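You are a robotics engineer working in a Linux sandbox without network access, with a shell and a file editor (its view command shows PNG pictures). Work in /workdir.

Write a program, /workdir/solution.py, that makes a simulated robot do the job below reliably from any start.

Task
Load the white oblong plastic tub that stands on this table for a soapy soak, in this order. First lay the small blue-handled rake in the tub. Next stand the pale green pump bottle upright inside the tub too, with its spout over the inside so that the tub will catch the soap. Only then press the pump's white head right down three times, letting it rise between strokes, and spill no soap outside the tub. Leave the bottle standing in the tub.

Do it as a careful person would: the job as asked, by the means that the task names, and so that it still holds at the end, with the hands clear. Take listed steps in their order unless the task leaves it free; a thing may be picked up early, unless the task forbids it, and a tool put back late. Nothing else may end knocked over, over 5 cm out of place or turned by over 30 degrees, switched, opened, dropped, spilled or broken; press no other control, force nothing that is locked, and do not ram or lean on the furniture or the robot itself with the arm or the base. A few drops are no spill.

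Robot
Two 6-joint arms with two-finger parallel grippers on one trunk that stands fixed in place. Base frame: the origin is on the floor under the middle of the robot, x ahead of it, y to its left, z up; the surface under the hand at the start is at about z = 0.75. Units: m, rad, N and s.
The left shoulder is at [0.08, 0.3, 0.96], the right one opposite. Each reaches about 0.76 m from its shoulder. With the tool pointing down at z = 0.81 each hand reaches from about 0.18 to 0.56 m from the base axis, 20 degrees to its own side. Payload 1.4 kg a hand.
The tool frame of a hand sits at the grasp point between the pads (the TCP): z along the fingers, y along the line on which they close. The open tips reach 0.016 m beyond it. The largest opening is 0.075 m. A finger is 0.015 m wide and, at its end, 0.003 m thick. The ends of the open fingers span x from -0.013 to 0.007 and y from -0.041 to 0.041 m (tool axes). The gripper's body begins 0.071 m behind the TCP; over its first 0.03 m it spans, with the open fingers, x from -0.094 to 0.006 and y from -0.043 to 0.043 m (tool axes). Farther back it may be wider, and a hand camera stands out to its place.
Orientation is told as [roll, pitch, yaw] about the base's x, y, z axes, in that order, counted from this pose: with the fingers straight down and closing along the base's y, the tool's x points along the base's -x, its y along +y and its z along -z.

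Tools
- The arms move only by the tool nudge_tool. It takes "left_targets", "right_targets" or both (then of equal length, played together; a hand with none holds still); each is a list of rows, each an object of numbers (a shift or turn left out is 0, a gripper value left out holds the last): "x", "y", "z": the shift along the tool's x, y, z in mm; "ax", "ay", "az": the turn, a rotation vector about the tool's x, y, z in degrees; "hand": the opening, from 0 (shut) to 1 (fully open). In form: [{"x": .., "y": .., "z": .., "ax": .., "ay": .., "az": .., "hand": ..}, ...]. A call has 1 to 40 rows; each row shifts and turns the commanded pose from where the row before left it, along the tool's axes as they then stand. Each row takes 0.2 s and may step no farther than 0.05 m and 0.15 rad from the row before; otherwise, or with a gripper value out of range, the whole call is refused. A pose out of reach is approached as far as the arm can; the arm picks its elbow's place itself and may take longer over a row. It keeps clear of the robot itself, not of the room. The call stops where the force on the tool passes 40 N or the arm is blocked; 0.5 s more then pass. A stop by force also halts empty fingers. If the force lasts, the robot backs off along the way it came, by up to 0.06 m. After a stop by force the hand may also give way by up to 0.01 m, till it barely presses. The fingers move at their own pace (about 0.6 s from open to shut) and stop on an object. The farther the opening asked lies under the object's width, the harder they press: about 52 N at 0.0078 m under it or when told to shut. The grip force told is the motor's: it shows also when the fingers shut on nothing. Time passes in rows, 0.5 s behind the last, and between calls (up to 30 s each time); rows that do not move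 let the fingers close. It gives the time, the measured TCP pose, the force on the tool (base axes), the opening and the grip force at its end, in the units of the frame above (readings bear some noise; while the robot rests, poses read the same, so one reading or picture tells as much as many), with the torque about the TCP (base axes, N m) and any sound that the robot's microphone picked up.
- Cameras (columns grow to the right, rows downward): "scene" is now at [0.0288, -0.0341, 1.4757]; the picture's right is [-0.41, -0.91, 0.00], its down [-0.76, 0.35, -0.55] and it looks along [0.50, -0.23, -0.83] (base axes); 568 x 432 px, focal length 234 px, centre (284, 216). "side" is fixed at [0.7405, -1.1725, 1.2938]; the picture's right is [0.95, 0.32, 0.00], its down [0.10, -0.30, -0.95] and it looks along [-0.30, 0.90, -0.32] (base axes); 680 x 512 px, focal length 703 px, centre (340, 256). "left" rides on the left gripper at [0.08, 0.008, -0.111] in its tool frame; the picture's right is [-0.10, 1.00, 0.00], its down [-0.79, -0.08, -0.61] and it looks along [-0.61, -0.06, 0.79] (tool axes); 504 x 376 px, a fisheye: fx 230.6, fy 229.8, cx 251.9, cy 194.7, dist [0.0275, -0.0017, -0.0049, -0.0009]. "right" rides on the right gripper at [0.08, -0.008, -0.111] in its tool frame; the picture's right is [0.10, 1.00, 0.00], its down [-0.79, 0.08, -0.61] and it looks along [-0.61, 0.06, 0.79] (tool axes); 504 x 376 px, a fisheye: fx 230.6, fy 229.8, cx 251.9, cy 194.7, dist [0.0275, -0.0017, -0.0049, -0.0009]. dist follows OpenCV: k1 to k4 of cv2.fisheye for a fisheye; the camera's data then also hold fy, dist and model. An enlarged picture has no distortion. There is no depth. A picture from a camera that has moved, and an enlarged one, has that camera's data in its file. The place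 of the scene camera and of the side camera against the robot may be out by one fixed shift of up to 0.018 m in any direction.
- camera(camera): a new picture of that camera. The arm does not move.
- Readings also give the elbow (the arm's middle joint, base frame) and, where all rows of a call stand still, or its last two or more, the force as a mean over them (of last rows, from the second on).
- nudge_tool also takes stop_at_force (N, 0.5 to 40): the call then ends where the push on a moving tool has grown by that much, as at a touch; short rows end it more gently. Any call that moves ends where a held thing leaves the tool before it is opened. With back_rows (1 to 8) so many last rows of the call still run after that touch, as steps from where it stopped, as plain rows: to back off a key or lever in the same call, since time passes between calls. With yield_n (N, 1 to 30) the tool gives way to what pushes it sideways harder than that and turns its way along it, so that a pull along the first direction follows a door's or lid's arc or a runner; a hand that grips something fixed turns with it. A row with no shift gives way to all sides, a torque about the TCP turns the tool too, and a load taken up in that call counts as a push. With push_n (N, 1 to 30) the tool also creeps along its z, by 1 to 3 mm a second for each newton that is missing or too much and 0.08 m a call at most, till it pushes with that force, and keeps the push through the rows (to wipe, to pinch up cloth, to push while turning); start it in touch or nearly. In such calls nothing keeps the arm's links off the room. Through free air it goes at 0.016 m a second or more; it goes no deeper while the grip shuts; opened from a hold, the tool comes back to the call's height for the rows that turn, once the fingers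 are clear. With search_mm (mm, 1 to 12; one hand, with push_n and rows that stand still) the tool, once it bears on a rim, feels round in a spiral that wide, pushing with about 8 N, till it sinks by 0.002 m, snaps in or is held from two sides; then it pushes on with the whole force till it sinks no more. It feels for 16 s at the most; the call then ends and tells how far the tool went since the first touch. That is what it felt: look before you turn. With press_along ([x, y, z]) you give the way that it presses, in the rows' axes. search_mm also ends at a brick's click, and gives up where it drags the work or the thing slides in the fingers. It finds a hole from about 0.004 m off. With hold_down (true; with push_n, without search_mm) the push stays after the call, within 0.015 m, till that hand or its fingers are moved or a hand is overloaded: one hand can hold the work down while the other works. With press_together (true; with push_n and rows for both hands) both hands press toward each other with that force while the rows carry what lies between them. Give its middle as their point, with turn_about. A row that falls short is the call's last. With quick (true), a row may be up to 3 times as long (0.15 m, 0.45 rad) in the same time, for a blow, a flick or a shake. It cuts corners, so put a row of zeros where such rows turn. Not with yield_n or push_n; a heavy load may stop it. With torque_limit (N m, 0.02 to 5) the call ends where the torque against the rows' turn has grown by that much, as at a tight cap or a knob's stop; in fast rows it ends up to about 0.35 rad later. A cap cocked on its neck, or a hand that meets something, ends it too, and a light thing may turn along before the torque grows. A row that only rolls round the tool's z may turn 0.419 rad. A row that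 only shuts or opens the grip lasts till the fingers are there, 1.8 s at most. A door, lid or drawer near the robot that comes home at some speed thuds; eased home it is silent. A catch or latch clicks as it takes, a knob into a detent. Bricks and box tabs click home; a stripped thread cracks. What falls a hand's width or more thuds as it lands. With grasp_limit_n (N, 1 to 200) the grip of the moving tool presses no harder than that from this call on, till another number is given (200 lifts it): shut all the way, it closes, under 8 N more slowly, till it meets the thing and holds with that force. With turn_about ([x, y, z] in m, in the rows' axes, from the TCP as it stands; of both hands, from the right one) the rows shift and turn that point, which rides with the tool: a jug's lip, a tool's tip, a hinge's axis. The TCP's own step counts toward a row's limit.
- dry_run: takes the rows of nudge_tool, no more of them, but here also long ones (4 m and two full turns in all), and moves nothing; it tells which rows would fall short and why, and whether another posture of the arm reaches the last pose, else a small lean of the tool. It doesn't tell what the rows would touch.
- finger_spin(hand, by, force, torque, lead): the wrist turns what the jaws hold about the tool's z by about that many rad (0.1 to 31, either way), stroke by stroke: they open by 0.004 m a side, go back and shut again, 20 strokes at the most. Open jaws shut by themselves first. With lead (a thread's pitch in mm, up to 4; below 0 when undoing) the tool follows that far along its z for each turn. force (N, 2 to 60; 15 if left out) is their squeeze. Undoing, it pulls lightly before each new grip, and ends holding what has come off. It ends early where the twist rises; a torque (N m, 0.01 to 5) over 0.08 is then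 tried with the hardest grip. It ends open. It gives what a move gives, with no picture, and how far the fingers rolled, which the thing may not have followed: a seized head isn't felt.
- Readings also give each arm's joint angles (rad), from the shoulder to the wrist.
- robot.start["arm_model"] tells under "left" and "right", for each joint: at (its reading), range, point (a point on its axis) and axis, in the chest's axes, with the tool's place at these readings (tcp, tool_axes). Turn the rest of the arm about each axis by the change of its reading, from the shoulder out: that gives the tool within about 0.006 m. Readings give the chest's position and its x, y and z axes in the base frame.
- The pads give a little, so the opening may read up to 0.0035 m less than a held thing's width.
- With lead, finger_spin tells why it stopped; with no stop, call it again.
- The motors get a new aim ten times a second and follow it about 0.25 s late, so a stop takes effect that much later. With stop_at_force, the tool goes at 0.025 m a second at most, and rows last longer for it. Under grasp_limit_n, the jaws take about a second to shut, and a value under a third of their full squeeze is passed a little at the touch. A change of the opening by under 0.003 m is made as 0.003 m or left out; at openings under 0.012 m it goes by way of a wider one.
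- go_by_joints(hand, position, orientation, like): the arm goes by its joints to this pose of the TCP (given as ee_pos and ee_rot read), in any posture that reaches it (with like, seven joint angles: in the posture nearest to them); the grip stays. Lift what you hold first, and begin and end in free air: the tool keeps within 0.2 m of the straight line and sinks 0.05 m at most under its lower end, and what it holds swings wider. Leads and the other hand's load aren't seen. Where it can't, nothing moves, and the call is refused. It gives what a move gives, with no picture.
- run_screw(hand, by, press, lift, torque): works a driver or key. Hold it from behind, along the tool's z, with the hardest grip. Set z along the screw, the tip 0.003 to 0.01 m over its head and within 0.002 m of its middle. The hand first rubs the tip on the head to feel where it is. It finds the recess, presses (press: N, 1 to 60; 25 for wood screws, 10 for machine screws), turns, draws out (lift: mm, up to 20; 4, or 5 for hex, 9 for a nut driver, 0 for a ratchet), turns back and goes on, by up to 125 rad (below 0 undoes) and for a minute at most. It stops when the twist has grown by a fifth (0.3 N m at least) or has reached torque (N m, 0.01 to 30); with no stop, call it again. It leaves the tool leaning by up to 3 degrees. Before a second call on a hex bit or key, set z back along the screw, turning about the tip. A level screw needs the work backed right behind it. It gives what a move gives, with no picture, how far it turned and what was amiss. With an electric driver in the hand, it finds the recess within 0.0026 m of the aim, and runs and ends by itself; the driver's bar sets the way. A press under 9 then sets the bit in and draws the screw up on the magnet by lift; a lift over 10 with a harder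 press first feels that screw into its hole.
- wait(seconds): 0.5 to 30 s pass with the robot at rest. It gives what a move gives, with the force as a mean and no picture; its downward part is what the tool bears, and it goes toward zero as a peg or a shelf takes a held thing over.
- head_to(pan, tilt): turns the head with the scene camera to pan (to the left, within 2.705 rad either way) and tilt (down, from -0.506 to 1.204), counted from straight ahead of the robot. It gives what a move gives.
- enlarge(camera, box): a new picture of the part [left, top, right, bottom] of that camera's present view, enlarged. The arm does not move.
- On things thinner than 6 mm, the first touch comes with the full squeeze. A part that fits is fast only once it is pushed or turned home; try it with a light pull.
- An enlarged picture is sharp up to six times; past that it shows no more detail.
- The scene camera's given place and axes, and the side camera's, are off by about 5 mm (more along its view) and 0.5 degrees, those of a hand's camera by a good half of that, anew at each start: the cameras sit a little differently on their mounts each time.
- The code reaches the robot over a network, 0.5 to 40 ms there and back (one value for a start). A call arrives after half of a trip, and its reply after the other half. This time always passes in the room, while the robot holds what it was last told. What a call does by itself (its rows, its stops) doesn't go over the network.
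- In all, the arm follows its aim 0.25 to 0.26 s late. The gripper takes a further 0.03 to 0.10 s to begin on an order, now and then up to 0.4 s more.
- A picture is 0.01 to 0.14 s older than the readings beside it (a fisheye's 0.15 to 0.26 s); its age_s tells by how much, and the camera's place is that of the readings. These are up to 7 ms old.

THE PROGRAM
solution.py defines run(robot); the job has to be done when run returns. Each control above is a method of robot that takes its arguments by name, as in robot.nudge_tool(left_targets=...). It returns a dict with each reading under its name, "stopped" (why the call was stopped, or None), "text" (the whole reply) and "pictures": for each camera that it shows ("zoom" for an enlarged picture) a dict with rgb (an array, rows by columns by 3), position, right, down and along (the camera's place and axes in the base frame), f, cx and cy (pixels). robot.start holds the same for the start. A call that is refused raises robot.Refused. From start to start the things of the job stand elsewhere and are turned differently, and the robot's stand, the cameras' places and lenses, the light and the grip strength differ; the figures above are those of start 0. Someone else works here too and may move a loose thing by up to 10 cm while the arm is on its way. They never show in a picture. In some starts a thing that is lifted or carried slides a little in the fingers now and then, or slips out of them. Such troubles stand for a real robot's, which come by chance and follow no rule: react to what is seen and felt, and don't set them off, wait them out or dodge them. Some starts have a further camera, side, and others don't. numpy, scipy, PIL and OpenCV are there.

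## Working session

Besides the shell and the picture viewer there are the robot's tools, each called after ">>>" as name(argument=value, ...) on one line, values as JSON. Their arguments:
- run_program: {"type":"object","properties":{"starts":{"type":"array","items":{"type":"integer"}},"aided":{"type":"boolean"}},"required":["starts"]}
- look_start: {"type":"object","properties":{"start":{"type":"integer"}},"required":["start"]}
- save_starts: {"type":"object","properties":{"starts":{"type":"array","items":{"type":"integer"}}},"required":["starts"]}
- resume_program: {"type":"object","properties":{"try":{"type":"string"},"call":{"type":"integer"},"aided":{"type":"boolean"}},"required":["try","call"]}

Start 0 reads:
time_s: 0.0
left_ee_pos: [0.3976, 0.2995, 0.8856]
left_ee_rot: [0.005, -0.004, -0.01]
left_wrist_force: [1.0, 1.0, -0.2]
left_torque: [0.03, 0.02, 0.03]
left_finger_gap: 0.0749
left_finger_force: 0.1
left_joint angles: [0.005, 0.464, 0.0, 1.628, 1.045, 1.576, -0.005]
left_elbow: [0.1981, 0.299, 1.196]
right_ee_pos: [0.3978, -0.2995, 0.8843]
right_ee_rot: [-0.007, -0.002, 0.01]
right_wrist_force: [-0.2, 0.5, 0.3]
right_torque: [0.01, 0.01, -0.01]
right_finger_gap: 0.0749
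right_finger_force: 0.0
right_joint angles: [0.005, 0.468, 0.0, 1.628, 1.044, 1.578, -0.005]
right_elbow: [0.1991, -0.2988, 1.196]
chest position: [0.0, -0.0001, 0.96]
chest axes: [[1.0, 0.0, 0.0], [0.0, 1.0, 0.0], [0.0, 0.0, 1.0]]
head pan, tilt: [-0.426, 0.988]
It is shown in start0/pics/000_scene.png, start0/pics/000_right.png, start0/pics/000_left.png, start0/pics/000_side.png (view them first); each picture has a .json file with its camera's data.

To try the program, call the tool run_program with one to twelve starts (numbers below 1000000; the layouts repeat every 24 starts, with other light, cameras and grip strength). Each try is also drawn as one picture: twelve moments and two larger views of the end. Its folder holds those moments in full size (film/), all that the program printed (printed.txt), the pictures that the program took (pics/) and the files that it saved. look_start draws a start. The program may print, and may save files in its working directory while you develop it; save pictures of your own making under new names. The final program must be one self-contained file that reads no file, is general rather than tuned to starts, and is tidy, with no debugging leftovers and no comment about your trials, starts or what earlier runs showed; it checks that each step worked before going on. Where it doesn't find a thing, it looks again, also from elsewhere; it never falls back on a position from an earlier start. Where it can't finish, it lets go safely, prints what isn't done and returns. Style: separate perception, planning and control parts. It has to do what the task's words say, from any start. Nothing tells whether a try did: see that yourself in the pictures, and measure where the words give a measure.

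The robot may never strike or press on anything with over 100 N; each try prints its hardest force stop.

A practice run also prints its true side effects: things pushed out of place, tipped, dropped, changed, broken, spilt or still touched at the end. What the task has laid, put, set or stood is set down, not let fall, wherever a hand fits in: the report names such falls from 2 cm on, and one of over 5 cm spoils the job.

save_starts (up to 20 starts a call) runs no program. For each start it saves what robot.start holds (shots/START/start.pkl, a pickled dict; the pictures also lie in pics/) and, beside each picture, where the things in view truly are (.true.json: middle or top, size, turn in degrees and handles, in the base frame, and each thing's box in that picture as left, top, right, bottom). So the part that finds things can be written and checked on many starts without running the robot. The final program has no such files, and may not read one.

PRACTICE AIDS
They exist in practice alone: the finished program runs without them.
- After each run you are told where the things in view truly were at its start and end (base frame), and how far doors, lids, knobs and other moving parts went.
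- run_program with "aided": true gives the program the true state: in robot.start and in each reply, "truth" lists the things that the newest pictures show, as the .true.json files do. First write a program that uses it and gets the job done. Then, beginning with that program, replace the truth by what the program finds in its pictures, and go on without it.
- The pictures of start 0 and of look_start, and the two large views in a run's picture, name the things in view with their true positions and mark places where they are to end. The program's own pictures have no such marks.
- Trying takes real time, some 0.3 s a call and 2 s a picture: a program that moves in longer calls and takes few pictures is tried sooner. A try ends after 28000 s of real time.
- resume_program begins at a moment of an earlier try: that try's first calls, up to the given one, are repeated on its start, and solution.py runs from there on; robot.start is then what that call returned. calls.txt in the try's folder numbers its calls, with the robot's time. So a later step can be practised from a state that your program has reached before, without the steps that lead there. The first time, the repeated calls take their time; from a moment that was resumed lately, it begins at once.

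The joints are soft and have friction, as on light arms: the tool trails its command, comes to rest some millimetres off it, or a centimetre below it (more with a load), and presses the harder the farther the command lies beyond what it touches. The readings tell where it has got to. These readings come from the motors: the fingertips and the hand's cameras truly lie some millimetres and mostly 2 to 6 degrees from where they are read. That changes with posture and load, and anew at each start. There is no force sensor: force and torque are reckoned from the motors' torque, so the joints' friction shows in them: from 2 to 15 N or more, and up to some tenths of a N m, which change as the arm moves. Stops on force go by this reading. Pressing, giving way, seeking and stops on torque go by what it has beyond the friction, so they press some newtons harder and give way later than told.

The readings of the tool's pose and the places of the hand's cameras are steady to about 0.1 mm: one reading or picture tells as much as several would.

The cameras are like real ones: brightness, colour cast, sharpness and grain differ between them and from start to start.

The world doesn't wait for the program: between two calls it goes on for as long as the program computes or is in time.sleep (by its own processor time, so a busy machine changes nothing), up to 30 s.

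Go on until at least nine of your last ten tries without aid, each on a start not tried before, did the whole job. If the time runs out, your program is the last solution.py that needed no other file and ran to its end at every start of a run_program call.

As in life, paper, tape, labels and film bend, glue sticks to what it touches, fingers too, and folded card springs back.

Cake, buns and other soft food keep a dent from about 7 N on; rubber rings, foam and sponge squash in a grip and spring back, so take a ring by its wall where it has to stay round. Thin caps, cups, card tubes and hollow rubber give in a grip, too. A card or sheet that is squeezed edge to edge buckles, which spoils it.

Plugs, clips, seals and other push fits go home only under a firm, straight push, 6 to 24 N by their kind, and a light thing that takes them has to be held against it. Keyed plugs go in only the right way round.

```bash
cd /workdir; ls -laR . | head -50; cat start0/pics/*.json; nproc; free -g; python3 -V; pip list 2>/dev/null
```

```text
.:
total 16
drwxr-xr-x  4 agent agent 4096 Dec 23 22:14 .
drwxr-xr-x 22 root  root  4096 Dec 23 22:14 ..
drwxr-xr-x  2 agent agent 4096 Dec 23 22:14 pics
drwxr-xr-x  3 agent agent 4096 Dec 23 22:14 start0

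./pics:
total 8
drwxr-xr-x 2 agent agent 4096 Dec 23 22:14 .
drwxr-xr-x 4 agent agent 4096 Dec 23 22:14 ..

./start0:
total 12
drwxr-xr-x 3 agent agent 4096 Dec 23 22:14 .
drwxr-xr-x 4 agent agent 4096 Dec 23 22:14 ..
drwxr-xr-x 2 agent agent 4096 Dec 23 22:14 pics

./start0/pics:
total 1420
drwxr-xr-x 2 agent agent   4096 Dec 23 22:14 .
drwxr-xr-x 3 agent agent   4096 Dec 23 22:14 ..
-rw-r--r-- 1 agent agent    275 Jan  1  1970 000_left.json
-rw-r--r-- 1 agent agent 233285 Jan  1  1970 000_left.png
-rw-r--r-- 1 agent agent    276 Jan  1  1970 000_right.json
-rw-r--r-- 1 agent agent 264871 Jan  1  1970 000_right.png
-rw-r--r-- 1 agent agent    198 Jan  1  1970 000_scene.json
-rw-r--r-- 1 agent agent 416089 Jan  1  1970 000_scene.png
-rw-r--r-- 1 agent agent    198 Jan  1  1970 000_side.json
-rw-r--r-- 1 agent agent 509019 Jan  1  1970 000_side.png
{"position": [0.3177, 0.308, 0.997], "right": [0.1089, 0.9941, 0.0074], "down": [0.7839, -0.0904, 0.6143], "along": [0.6113, -0.0611, -0.7891], "f": 230.6, "cx": 251.9, "cy": 194.7, "fy": 229.8, "dist": [0.0275, -0.0017, -0.0049, -0.0009], "model": "fisheye", "age_s": 0.176}{"position": [0.3167, -0.3074, 0.9943], "right": [-0.1076, 0.9942, -0.0048], "down": [0.7852, 0.088, 0.613], "along": [0.6098, 0.0622, -0.7901], "f": 230.6, "cx": 251.9, "cy": 194.7, "fy": 229.8, "dist": [0.0275, -0.0017, -0.0049, -0.0009], "model": "fisheye", "age_s": 0.231}{"position": [0.0288, -0.0341, 1.4757], "right": [-0.4139, -0.9103, 0.0], "down": [-0.76, 0.3455, -0.5505], "along": [0.5011, -0.2278, -0.8349], "f": 234.2, "cx": 284.0, "cy": 216.0, "age_s": 0.111}{"position": [0.7405, -1.1725, 1.2938], "right": [0.9475, 0.3197, 0.0], "down": [0.1011, -0.2995, -0.9487], "along": [-0.3033, 0.8989, -0.3161], "f": 703.4, "cx": 340.0, "cy": 256.0, "age_s":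 0.136}2
               total        used        free      shared  buff/cache   available
Mem:               3           0           3           0           0           3
Swap:              0           0           0
Python 3.13.15
```

View /workdir/start0/pics/000_scene.png

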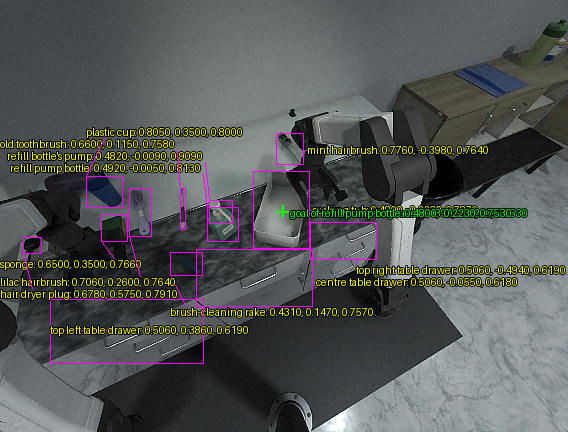

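View /workdir/start0/pics/000_right.png

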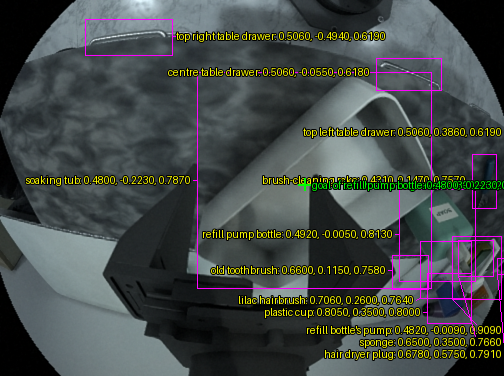

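View /workdir/start0/pics/000_left.png

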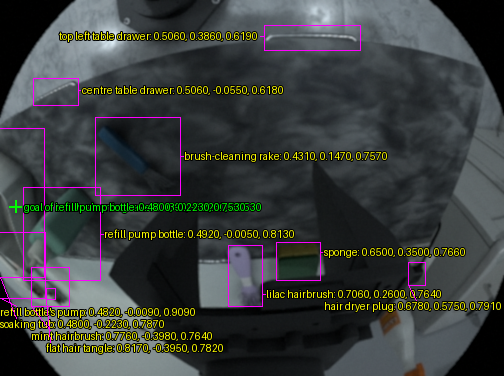

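View /workdir/start0/pics/000_side.png

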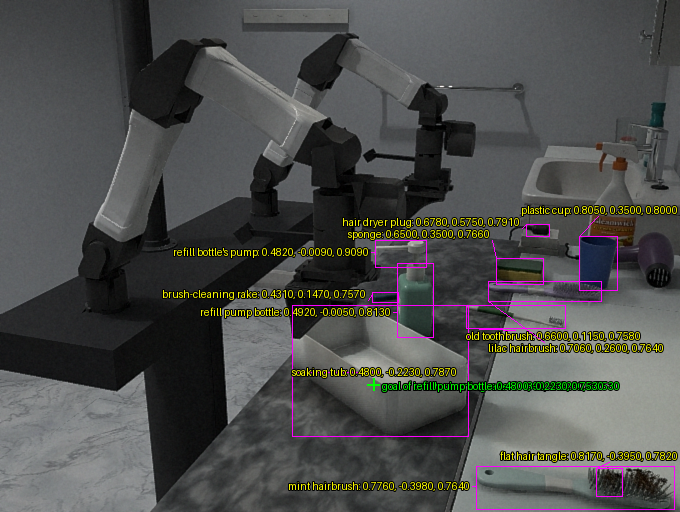

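>>> save_starts(starts=[0,1,2,3,4,5,6,7,8,9,10,11,12,13,14,15,16,17,18,19])

```text
shots/0: start.pkl, pics/000_scene.true.json, pics/000_right.true.json, pics/000_left.true.json, pics/000_side.true.json
shots/1: start.pkl, pics/000_scene.true.json, pics/000_right.true.json, pics/000_left.true.json, pics/000_side.true.json
shots/2: start.pkl, pics/000_scene.true.json, pics/000_right.true.json, pics/000_left.true.json, pics/000_side.true.json
shots/3: start.pkl, pics/000_scene.true.json, pics/000_right.true.json, pics/000_left.true.json, pics/000_side.true.json
shots/4: start.pkl, pics/000_scene.true.json, pics/000_right.true.json, pics/000_left.true.json, pics/000_side.true.json
shots/5: start.pkl, pics/000_scene.true.json, pics/000_right.true.json, pics/000_left.true.json, pics/000_side.true.json
shots/6: start.pkl, pics/000_scene.true.json, pics/000_right.true.json, pics/000_left.true.json, pics/000_side.true.json
shots/7: start.pkl, pics/000_scene.true.json, pics/000_right.true.json, pics/000_left.true.json, pics/000_side.true.json
shots/8: start.pkl, pics/000_scene.true.json, pics/000_right.true.json, pics/000_left.true.json, pics/000_side.true.json
shots/9: start.pkl, pics/000_scene.true.json, pics/000_right.true.json, pics/000_left.true.json, pics/000_side.true.json
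shots/10: start.pkl, pics/000_scene.true.json, pics/000_right.true.json, pics/000_left.true.json, pics/000_side.true.json
shots/11: start.pkl, pics/000_scene.true.json, pics/000_right.true.json, pics/000_left.true.json, pics/000_side.true.json
shots/12: start.pkl, pics/000_scene.true.json, pics/000_right.true.json, pics/000_left.true.json, pics/000_side.true.json
shots/13: start.pkl, pics/000_scene.true.json, pics/000_right.true.json, pics/000_left.true.json, pics/000_side.true.json
shots/14: start.pkl, pics/000_scene.true.json, pics/000_right.true.json, pics/000_left.true.json, pics/000_side.true.json
shots/15: start.pkl, pics/000_scene.true.json, pics/000_right.true.json, pics/000_left.true.json, pics/000_side.true.json
shots/16: start.pkl, pics/000_scene.true.json, pics/000_right.true.json, pics/000_left.true.json, pics/000_side.true.json
shots/17: start.pkl, pics/000_scene.true.json, pics/000_right.true.json, pics/000_left.true.json, pics/000_side.true.json
shots/18: start.pkl, pics/000_scene.true.json, pics/000_right.true.json, pics/000_left.true.json, pics/000_side.true.json
shots/19: start.pkl, pics/000_scene.true.json, pics/000_right.true.json, pics/000_left.true.json, pics/000_side.true.json
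```

>>> save_starts(starts=[20,21,22,23,24,25,26,27,28,29,30,31,32,33,34,35,36,37,38,39])

```text
shots/20: start.pkl, pics/000_scene.true.json, pics/000_right.true.json, pics/000_left.true.json, pics/000_side.true.json
shots/21: start.pkl, pics/000_scene.true.json, pics/000_right.true.json, pics/000_left.true.json, pics/000_side.true.json
shots/22: start.pkl, pics/000_scene.true.json, pics/000_right.true.json, pics/000_left.true.json, pics/000_side.true.json
shots/23: start.pkl, pics/000_scene.true.json, pics/000_right.true.json, pics/000_left.true.json, pics/000_side.true.json
shots/24: start.pkl, pics/000_scene.true.json, pics/000_right.true.json, pics/000_left.true.json, pics/000_side.true.json
shots/25: start.pkl, pics/000_scene.true.json, pics/000_right.true.json, pics/000_left.true.json, pics/000_side.true.json
shots/26: start.pkl, pics/000_scene.true.json, pics/000_right.true.json, pics/000_left.true.json, pics/000_side.true.json
shots/27: start.pkl, pics/000_scene.true.json, pics/000_right.true.json, pics/000_left.true.json, pics/000_side.true.json
shots/28: start.pkl, pics/000_scene.true.json, pics/000_right.true.json, pics/000_left.true.json, pics/000_side.true.json
shots/29: start.pkl, pics/000_scene.true.json, pics/000_right.true.json, pics/000_left.true.json, pics/000_side.true.json
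shots/30: start.pkl, pics/000_scene.true.json, pics/000_right.true.json, pics/000_left.true.json, pics/000_side.true.json
shots/31: start.pkl, pics/000_scene.true.json, pics/000_right.true.json, pics/000_left.true.json, pics/000_side.true.json
shots/32: start.pkl, pics/000_scene.true.json, pics/000_right.true.json, pics/000_left.true.json, pics/000_side.true.json
shots/33: start.pkl, pics/000_scene.true.json, pics/000_right.true.json, pics/000_left.true.json, pics/000_side.true.json
shots/34: start.pkl, pics/000_scene.true.json, pics/000_right.true.json, pics/000_left.true.json, pics/000_side.true.json
shots/35: start.pkl, pics/000_scene.true.json, pics/000_right.true.json, pics/000_left.true.json, pics/000_side.true.json
shots/36: start.pkl, pics/000_scene.true.json, pics/000_right.true.json, pics/000_left.true.json, pics/000_side.true.json
shots/37: start.pkl, pics/000_scene.true.json, pics/000_right.true.json, pics/000_left.true.json, pics/000_side.true.json
shots/38: start.pkl, pics/000_scene.true.json, pics/000_right.true.json, pics/000_left.true.json, pics/000_side.true.json
shots/39: start.pkl, pics/000_scene.true.json, pics/000_right.true.json, pics/000_left.true.json, pics/000_side.true.json
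```

```bash
cd /workdir; ls -la shots/0 shots/0/pics; cat shots/0/pics/000_scene.true.json; python3 -c "
import pickle
d=pickle.load(open('shots/0/start.pkl','rb'))
for k,v in d.items():
    if k=='pictures':
        for c,p in v.items(): print(c,{a:(b.shape if hasattr(b,'shape') else b) for a,b in p.items()})
    else: print(k,':',v)
import numpy,scipy,cv2,PIL;print(numpy.__version__,scipy.__version__,cv2.__version__,PIL.__version__)
"
```

```text
shots/0:
total 2868
drwxr-xr-x  3 agent agent    4096 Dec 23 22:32 .
drwxr-xr-x 42 agent agent    4096 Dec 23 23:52 ..
drwxr-xr-x  2 agent agent    4096 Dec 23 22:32 pics
-rw-r--r--  1 agent agent 2922933 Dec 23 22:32 start.pkl

shots/0/pics:
total 1400
drwxr-xr-x 2 agent agent   4096 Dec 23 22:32 .
drwxr-xr-x 3 agent agent   4096 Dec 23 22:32 ..
-rw-r--r-- 1 agent agent    275 Jan  1  1970 000_left.json
-rw-r--r-- 1 agent agent 215281 Jan  1  1970 000_left.png
-rw-r--r-- 1 agent agent   2731 Jan  1  1970 000_left.true.json
-rw-r--r-- 1 agent agent    276 Jan  1  1970 000_right.json
-rw-r--r-- 1 agent agent 247435 Jan  1  1970 000_right.png
-rw-r--r-- 1 agent agent   2767 Jan  1  1970 000_right.true.json
-rw-r--r-- 1 agent agent    198 Jan  1  1970 000_scene.json
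-rw-r--r-- 1 agent agent 411294 Jan  1  1970 000_scene.png
-rw-r--r-- 1 agent agent   2798 Jan  1  1970 000_scene.true.json
-rw-r--r-- 1 agent agent    198 Jan  1  1970 000_side.json
-rw-r--r-- 1 agent agent 509065 Jan  1  1970 000_side.png
-rw-r--r-- 1 agent agent   2744 Jan  1  1970 000_side.true.json
{"time_s": 0.0, "things": [{"name": "brush-cleaning rake", "centre": [0.431, 0.147, 0.757], "size": [0.122, 0.038, 0.014], "yaw": 34.0, "tilt": 0, "foot_top_z": [0.75, 0.764], "box": [170, 252, 202, 275]}, {"name": "soaking tub", "top": [0.48, -0.223, 0.753], "size": [0.25, 0.13], "yaw": -36.0}, {"name": "refill pump bottle", "centre": [0.492, -0.005, 0.813], "size": [0.075, 0.056, 0.127], "yaw": -69.0, "tilt": 0, "foot_top_z": [0.75, 0.877], "box": [207, 207, 238, 241]}, {"name": "refill bottle's pump", "centre": [0.482, -0.009, 0.909], "handles": [[0.492, -0.005, 0.921]], "moves": "slides", "axis": [0.0, 0.0, -1.0], "now": -0.0, "shut_open": [0.0, 0.013], "box": [209, 200, 232, 223]}, {"name": "soaking tub", "centre": [0.48, -0.223, 0.787], "size": [0.27, 0.15, 0.075], "yaw": -36.0, "tilt": 0, "foot_top_z": [0.75, 0.825], "box": [253, 171, 309, 248]}, {"name": "sponge", "centre": [0.65, 0.35, 0.766], "corners": [[0.695, 0.32, 0.779], [0.695, 0.38, 0.753], [0.605, 0.38, 0.753], [0.605, 0.32, 0.753]], "top_z": 0.782, "box": [101, 215, 127, 241]}, {"name": "top left table drawer", "centre": [0.506, 0.386, 0.619], "handles": [[0.308, 0.387, 0.659]], "moves": "slides", "axis": [-1.0, 0.0, 0.0], "now": 0.0, "shut_open": [0.0, 0.344], "box": [50, 299, 203, 363]}, {"name": "old toothbrush", "centre": [0.66, 0.115, 0.758], "size": [0.19, 0.015, 0.017], "yaw": -10.0, "tilt": 0, "foot_top_z": [0.75, 0.767], "handles": [[0.623, 0.121, 0.754]], "box": [180, 188, 185, 229]}, {"name":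 "top right table drawer", "centre": [0.506, -0.494, 0.619], "handles": [[0.308, -0.494, 0.659]], "moves": "slides", "axis": [-1.0, 0.0, 0.0], "now": 0.0, "shut_open": [0.0, 0.344], "box": [310, 222, 376, 259]}, {"name": "lilac hairbrush", "centre": [0.706, 0.26, 0.764], "size": [0.224, 0.048, 0.029], "yaw": 3.0, "tilt": 0, "foot_top_z": [0.75, 0.779], "box": [129, 188, 151, 236]}, {"name": "centre table drawer", "centre": [0.506, -0.055, 0.618], "handles": [[0.308, -0.055, 0.659]], "moves": "slides", "axis": [-1.0, 0.0, 0.0], "now": 0.0, "shut_open": [0.0, 0.344], "box": [196, 249, 312, 306]}, {"name": "hair dryer plug", "centre": [0.678, 0.575, 0.791], "size": [0.036, 0.04, 0.041], "yaw": -90.0, "tilt": 0, "foot_top_z": [0.77, 0.811], "box": [23, 237, 41, 253]}, {"name": "plastic cup", "centre": [0.805, 0.35, 0.8], "size": [0.074, 0.072, 0.1], "yaw": -90.0, "tilt": 0, "foot_top_z": [0.75, 0.85], "box": [86, 176, 122, 207]}, {"name": "mint hairbrush", "centre": [0.776, -0.398, 0.764], "size": [0.224, 0.048, 0.029], "yaw": 6.0, "tilt": 0, "foot_top_z": [0.75, 0.779], "box": [276, 133, 303, 164]}, {"name": "flat hair tangle", "centre": [0.817, -0.395, 0.782], "corners": [[0.819, -0.409, 0.78], [0.819, -0.384, 0.782], [0.813, -0.382, 0.781], [0.814, -0.409, 0.779]], "top_z": 0.786}]}stopped : None
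text : time_s: 0.0
left_ee_pos: [0.3976, 0.2995, 0.8856]
left_ee_rot: [0.005, -0.004, -0.01]
left_wrist_force: [1.0, 1.0, -0.2]
left_torque: [0.03, 0.02, 0.03]
left_finger_gap: 0.0749
left_finger_force: 0.1
left_joint angles: [0.005, 0.464, 0.0, 1.628, 1.045, 1.576, -0.005]
left_elbow: [0.1981, 0.299, 1.196]
right_ee_pos: [0.3978, -0.2995, 0.8843]
right_ee_rot: [-0.007, -0.002, 0.01]
right_wrist_force: [-0.2, 0.5, 0.3]
right_torque: [0.01, 0.01, -0.01]
right_finger_gap: 0.0749
right_finger_force: 0.0
right_joint angles: [0.005, 0.468, 0.0, 1.628, 1.044, 1.578, -0.005]
right_elbow: [0.1991, -0.2988, 1.196]
chest position: [0.0, -0.0001, 0.96]
chest axes: [[1.0, 0.0, 0.0], [0.0, 1.0, 0.0], [0.0, 0.0, 1.0]]
head pan, tilt: [-0.426, 0.988]
time_s : 0.0
left_ee_pos : [0.3976, 0.2995, 0.8856]
left_ee_rot : [0.005, -0.004, -0.01]
left_wrist_force : [1.0, 1.0, -0.2]
left_torque : [0.03, 0.02, 0.03]
left_finger_gap : 0.0749
left_finger_force : 0.1
left_joint angles : [0.005, 0.464, 0.0, 1.628, 1.045, 1.576, -0.005]
left_elbow : [0.1981, 0.299, 1.196]
right_ee_pos : [0.3978, -0.2995, 0.8843]
right_ee_rot : [-0.007, -0.002, 0.01]
right_wrist_force : [-0.2, 0.5, 0.3]
right_torque : [0.01, 0.01, -0.01]
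right_finger_gap : 0.0749
right_finger_force : 0.0
right_joint angles : [0.005, 0.468, 0.0, 1.628, 1.044, 1.578, -0.005]
right_elbow : [0.1991, -0.2988, 1.196]
chest position : [0.0, -0.0001, 0.96]
chest axes : [[1.0, 0.0, 0.0], [0.0, 1.0, 0.0], [0.0, 0.0, 1.0]]
head pan, tilt : [-0.426, 0.988]
scene {'position': (3,), 'right': (3,), 'down': (3,), 'along': (3,), 'f': 234.2, 'cx': 284.0, 'cy': 216.0, 'age_s': 0.111, 'rgb': (432, 568, 3)}
right {'position': (3,), 'right': (3,), 'down': (3,), 'along': (3,), 'f': 230.6, 'cx': 251.9, 'cy': 194.7, 'fy': 229.8, 'dist': (4,), 'model': 'fisheye', 'age_s': 0.231, 'rgb': (376, 504, 3)}
left {'position': (3,), 'right': (3,), 'down': (3,), 'along': (3,), 'f': 230.6, 'cx': 251.9, 'cy': 194.7, 'fy': 229.8, 'dist': (4,), 'model': 'fisheye', 'age_s': 0.176, 'rgb': (376, 504, 3)}
side {'position': (3,), 'right': (3,), 'down': (3,), 'along': (3,), 'f': 703.4, 'cx': 340.0, 'cy': 256.0, 'age_s': 0.136, 'rgb': (512, 680, 3)}
arm_model : {'left': {'at': [0.00524, 0.46461, 0.0, 1.62769, 1.04493, 1.57621, -0.00506], 'range': [[-2.58309, 3.01942], [-1.53589, 2.05949], [0.0, 0.0], [0.03491, 3.05433], [-1.53589, 1.53589], [0.03491, 3.10669], [-2.05949, 2.05949]], 'point': [[0.06, 0.3, -0.0409], [0.08, 0.2999, 0.0], [0.08, 0.2999, 0.0], [0.1983, 0.2992, 0.236], [0.4406, 0.298, 0.166], [0.4804, 0.2978, 0.0921], [0.4411, 0.2982, 0.0567]], 'axis': [[0.0, 0.0, -1.0], [0.0053, 1.0, 0.0], [0.0, 0.0, 0.0], [0.0053, 1.0, 0.0], [0.0053, 1.0, 0.0], [1.0, -0.0053, 0.0043], [-0.0044, -0.0055, 1.0]], 'slides': [False, False, False, False, False, False, False], 'tcp': [0.3977, 0.2994, -0.0745], 'tool_axes': [[-0.9999, 0.0103, -0.0043], [0.0103, 0.9999, 0.0055], [0.0044, 0.0055, -1.0]]}, 'right': {'at': [0.00541, 0.4681, 0.0, 1.62787, 1.04318, 1.57743, -0.00593],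 'range': [[-2.58309, 3.01942], [-1.53589, 2.05949], [0.0, 0.0], [0.03491, 3.05433], [-1.53589, 1.53589], [0.03491, 3.10669], [-2.05949, 2.05949]], 'point': [[0.06, -0.3, -0.0409], [0.08, -0.2999, 0.0], [0.08, -0.2999, 0.0], [0.1991, -0.2992, 0.2356], [0.4412, -0.2979, 0.1647], [0.4809, -0.2978, 0.0908], [0.4414, -0.2982, 0.0554]], 'axis': [[0.0, 0.0, 1.0], [-0.0053, 1.0, 0.0], [0.0, 0.0, 0.0], [-0.0053, 1.0, 0.0], [-0.0053, 1.0, 0.0], [-1.0, -0.0053, -0.0025], [0.0025, -0.0065, -1.0]], 'slides': [False, False, False, False, False, False, False], 'tcp': [0.3978, -0.2995, -0.0757], 'tool_axes': [[-0.9999, -0.0112, -0.0024], [-0.0112, 0.9999, -0.0066], [0.0025, -0.0065, -1.0]]}}
2.3.5 1.16.1 4.12.0 12.3.0
```

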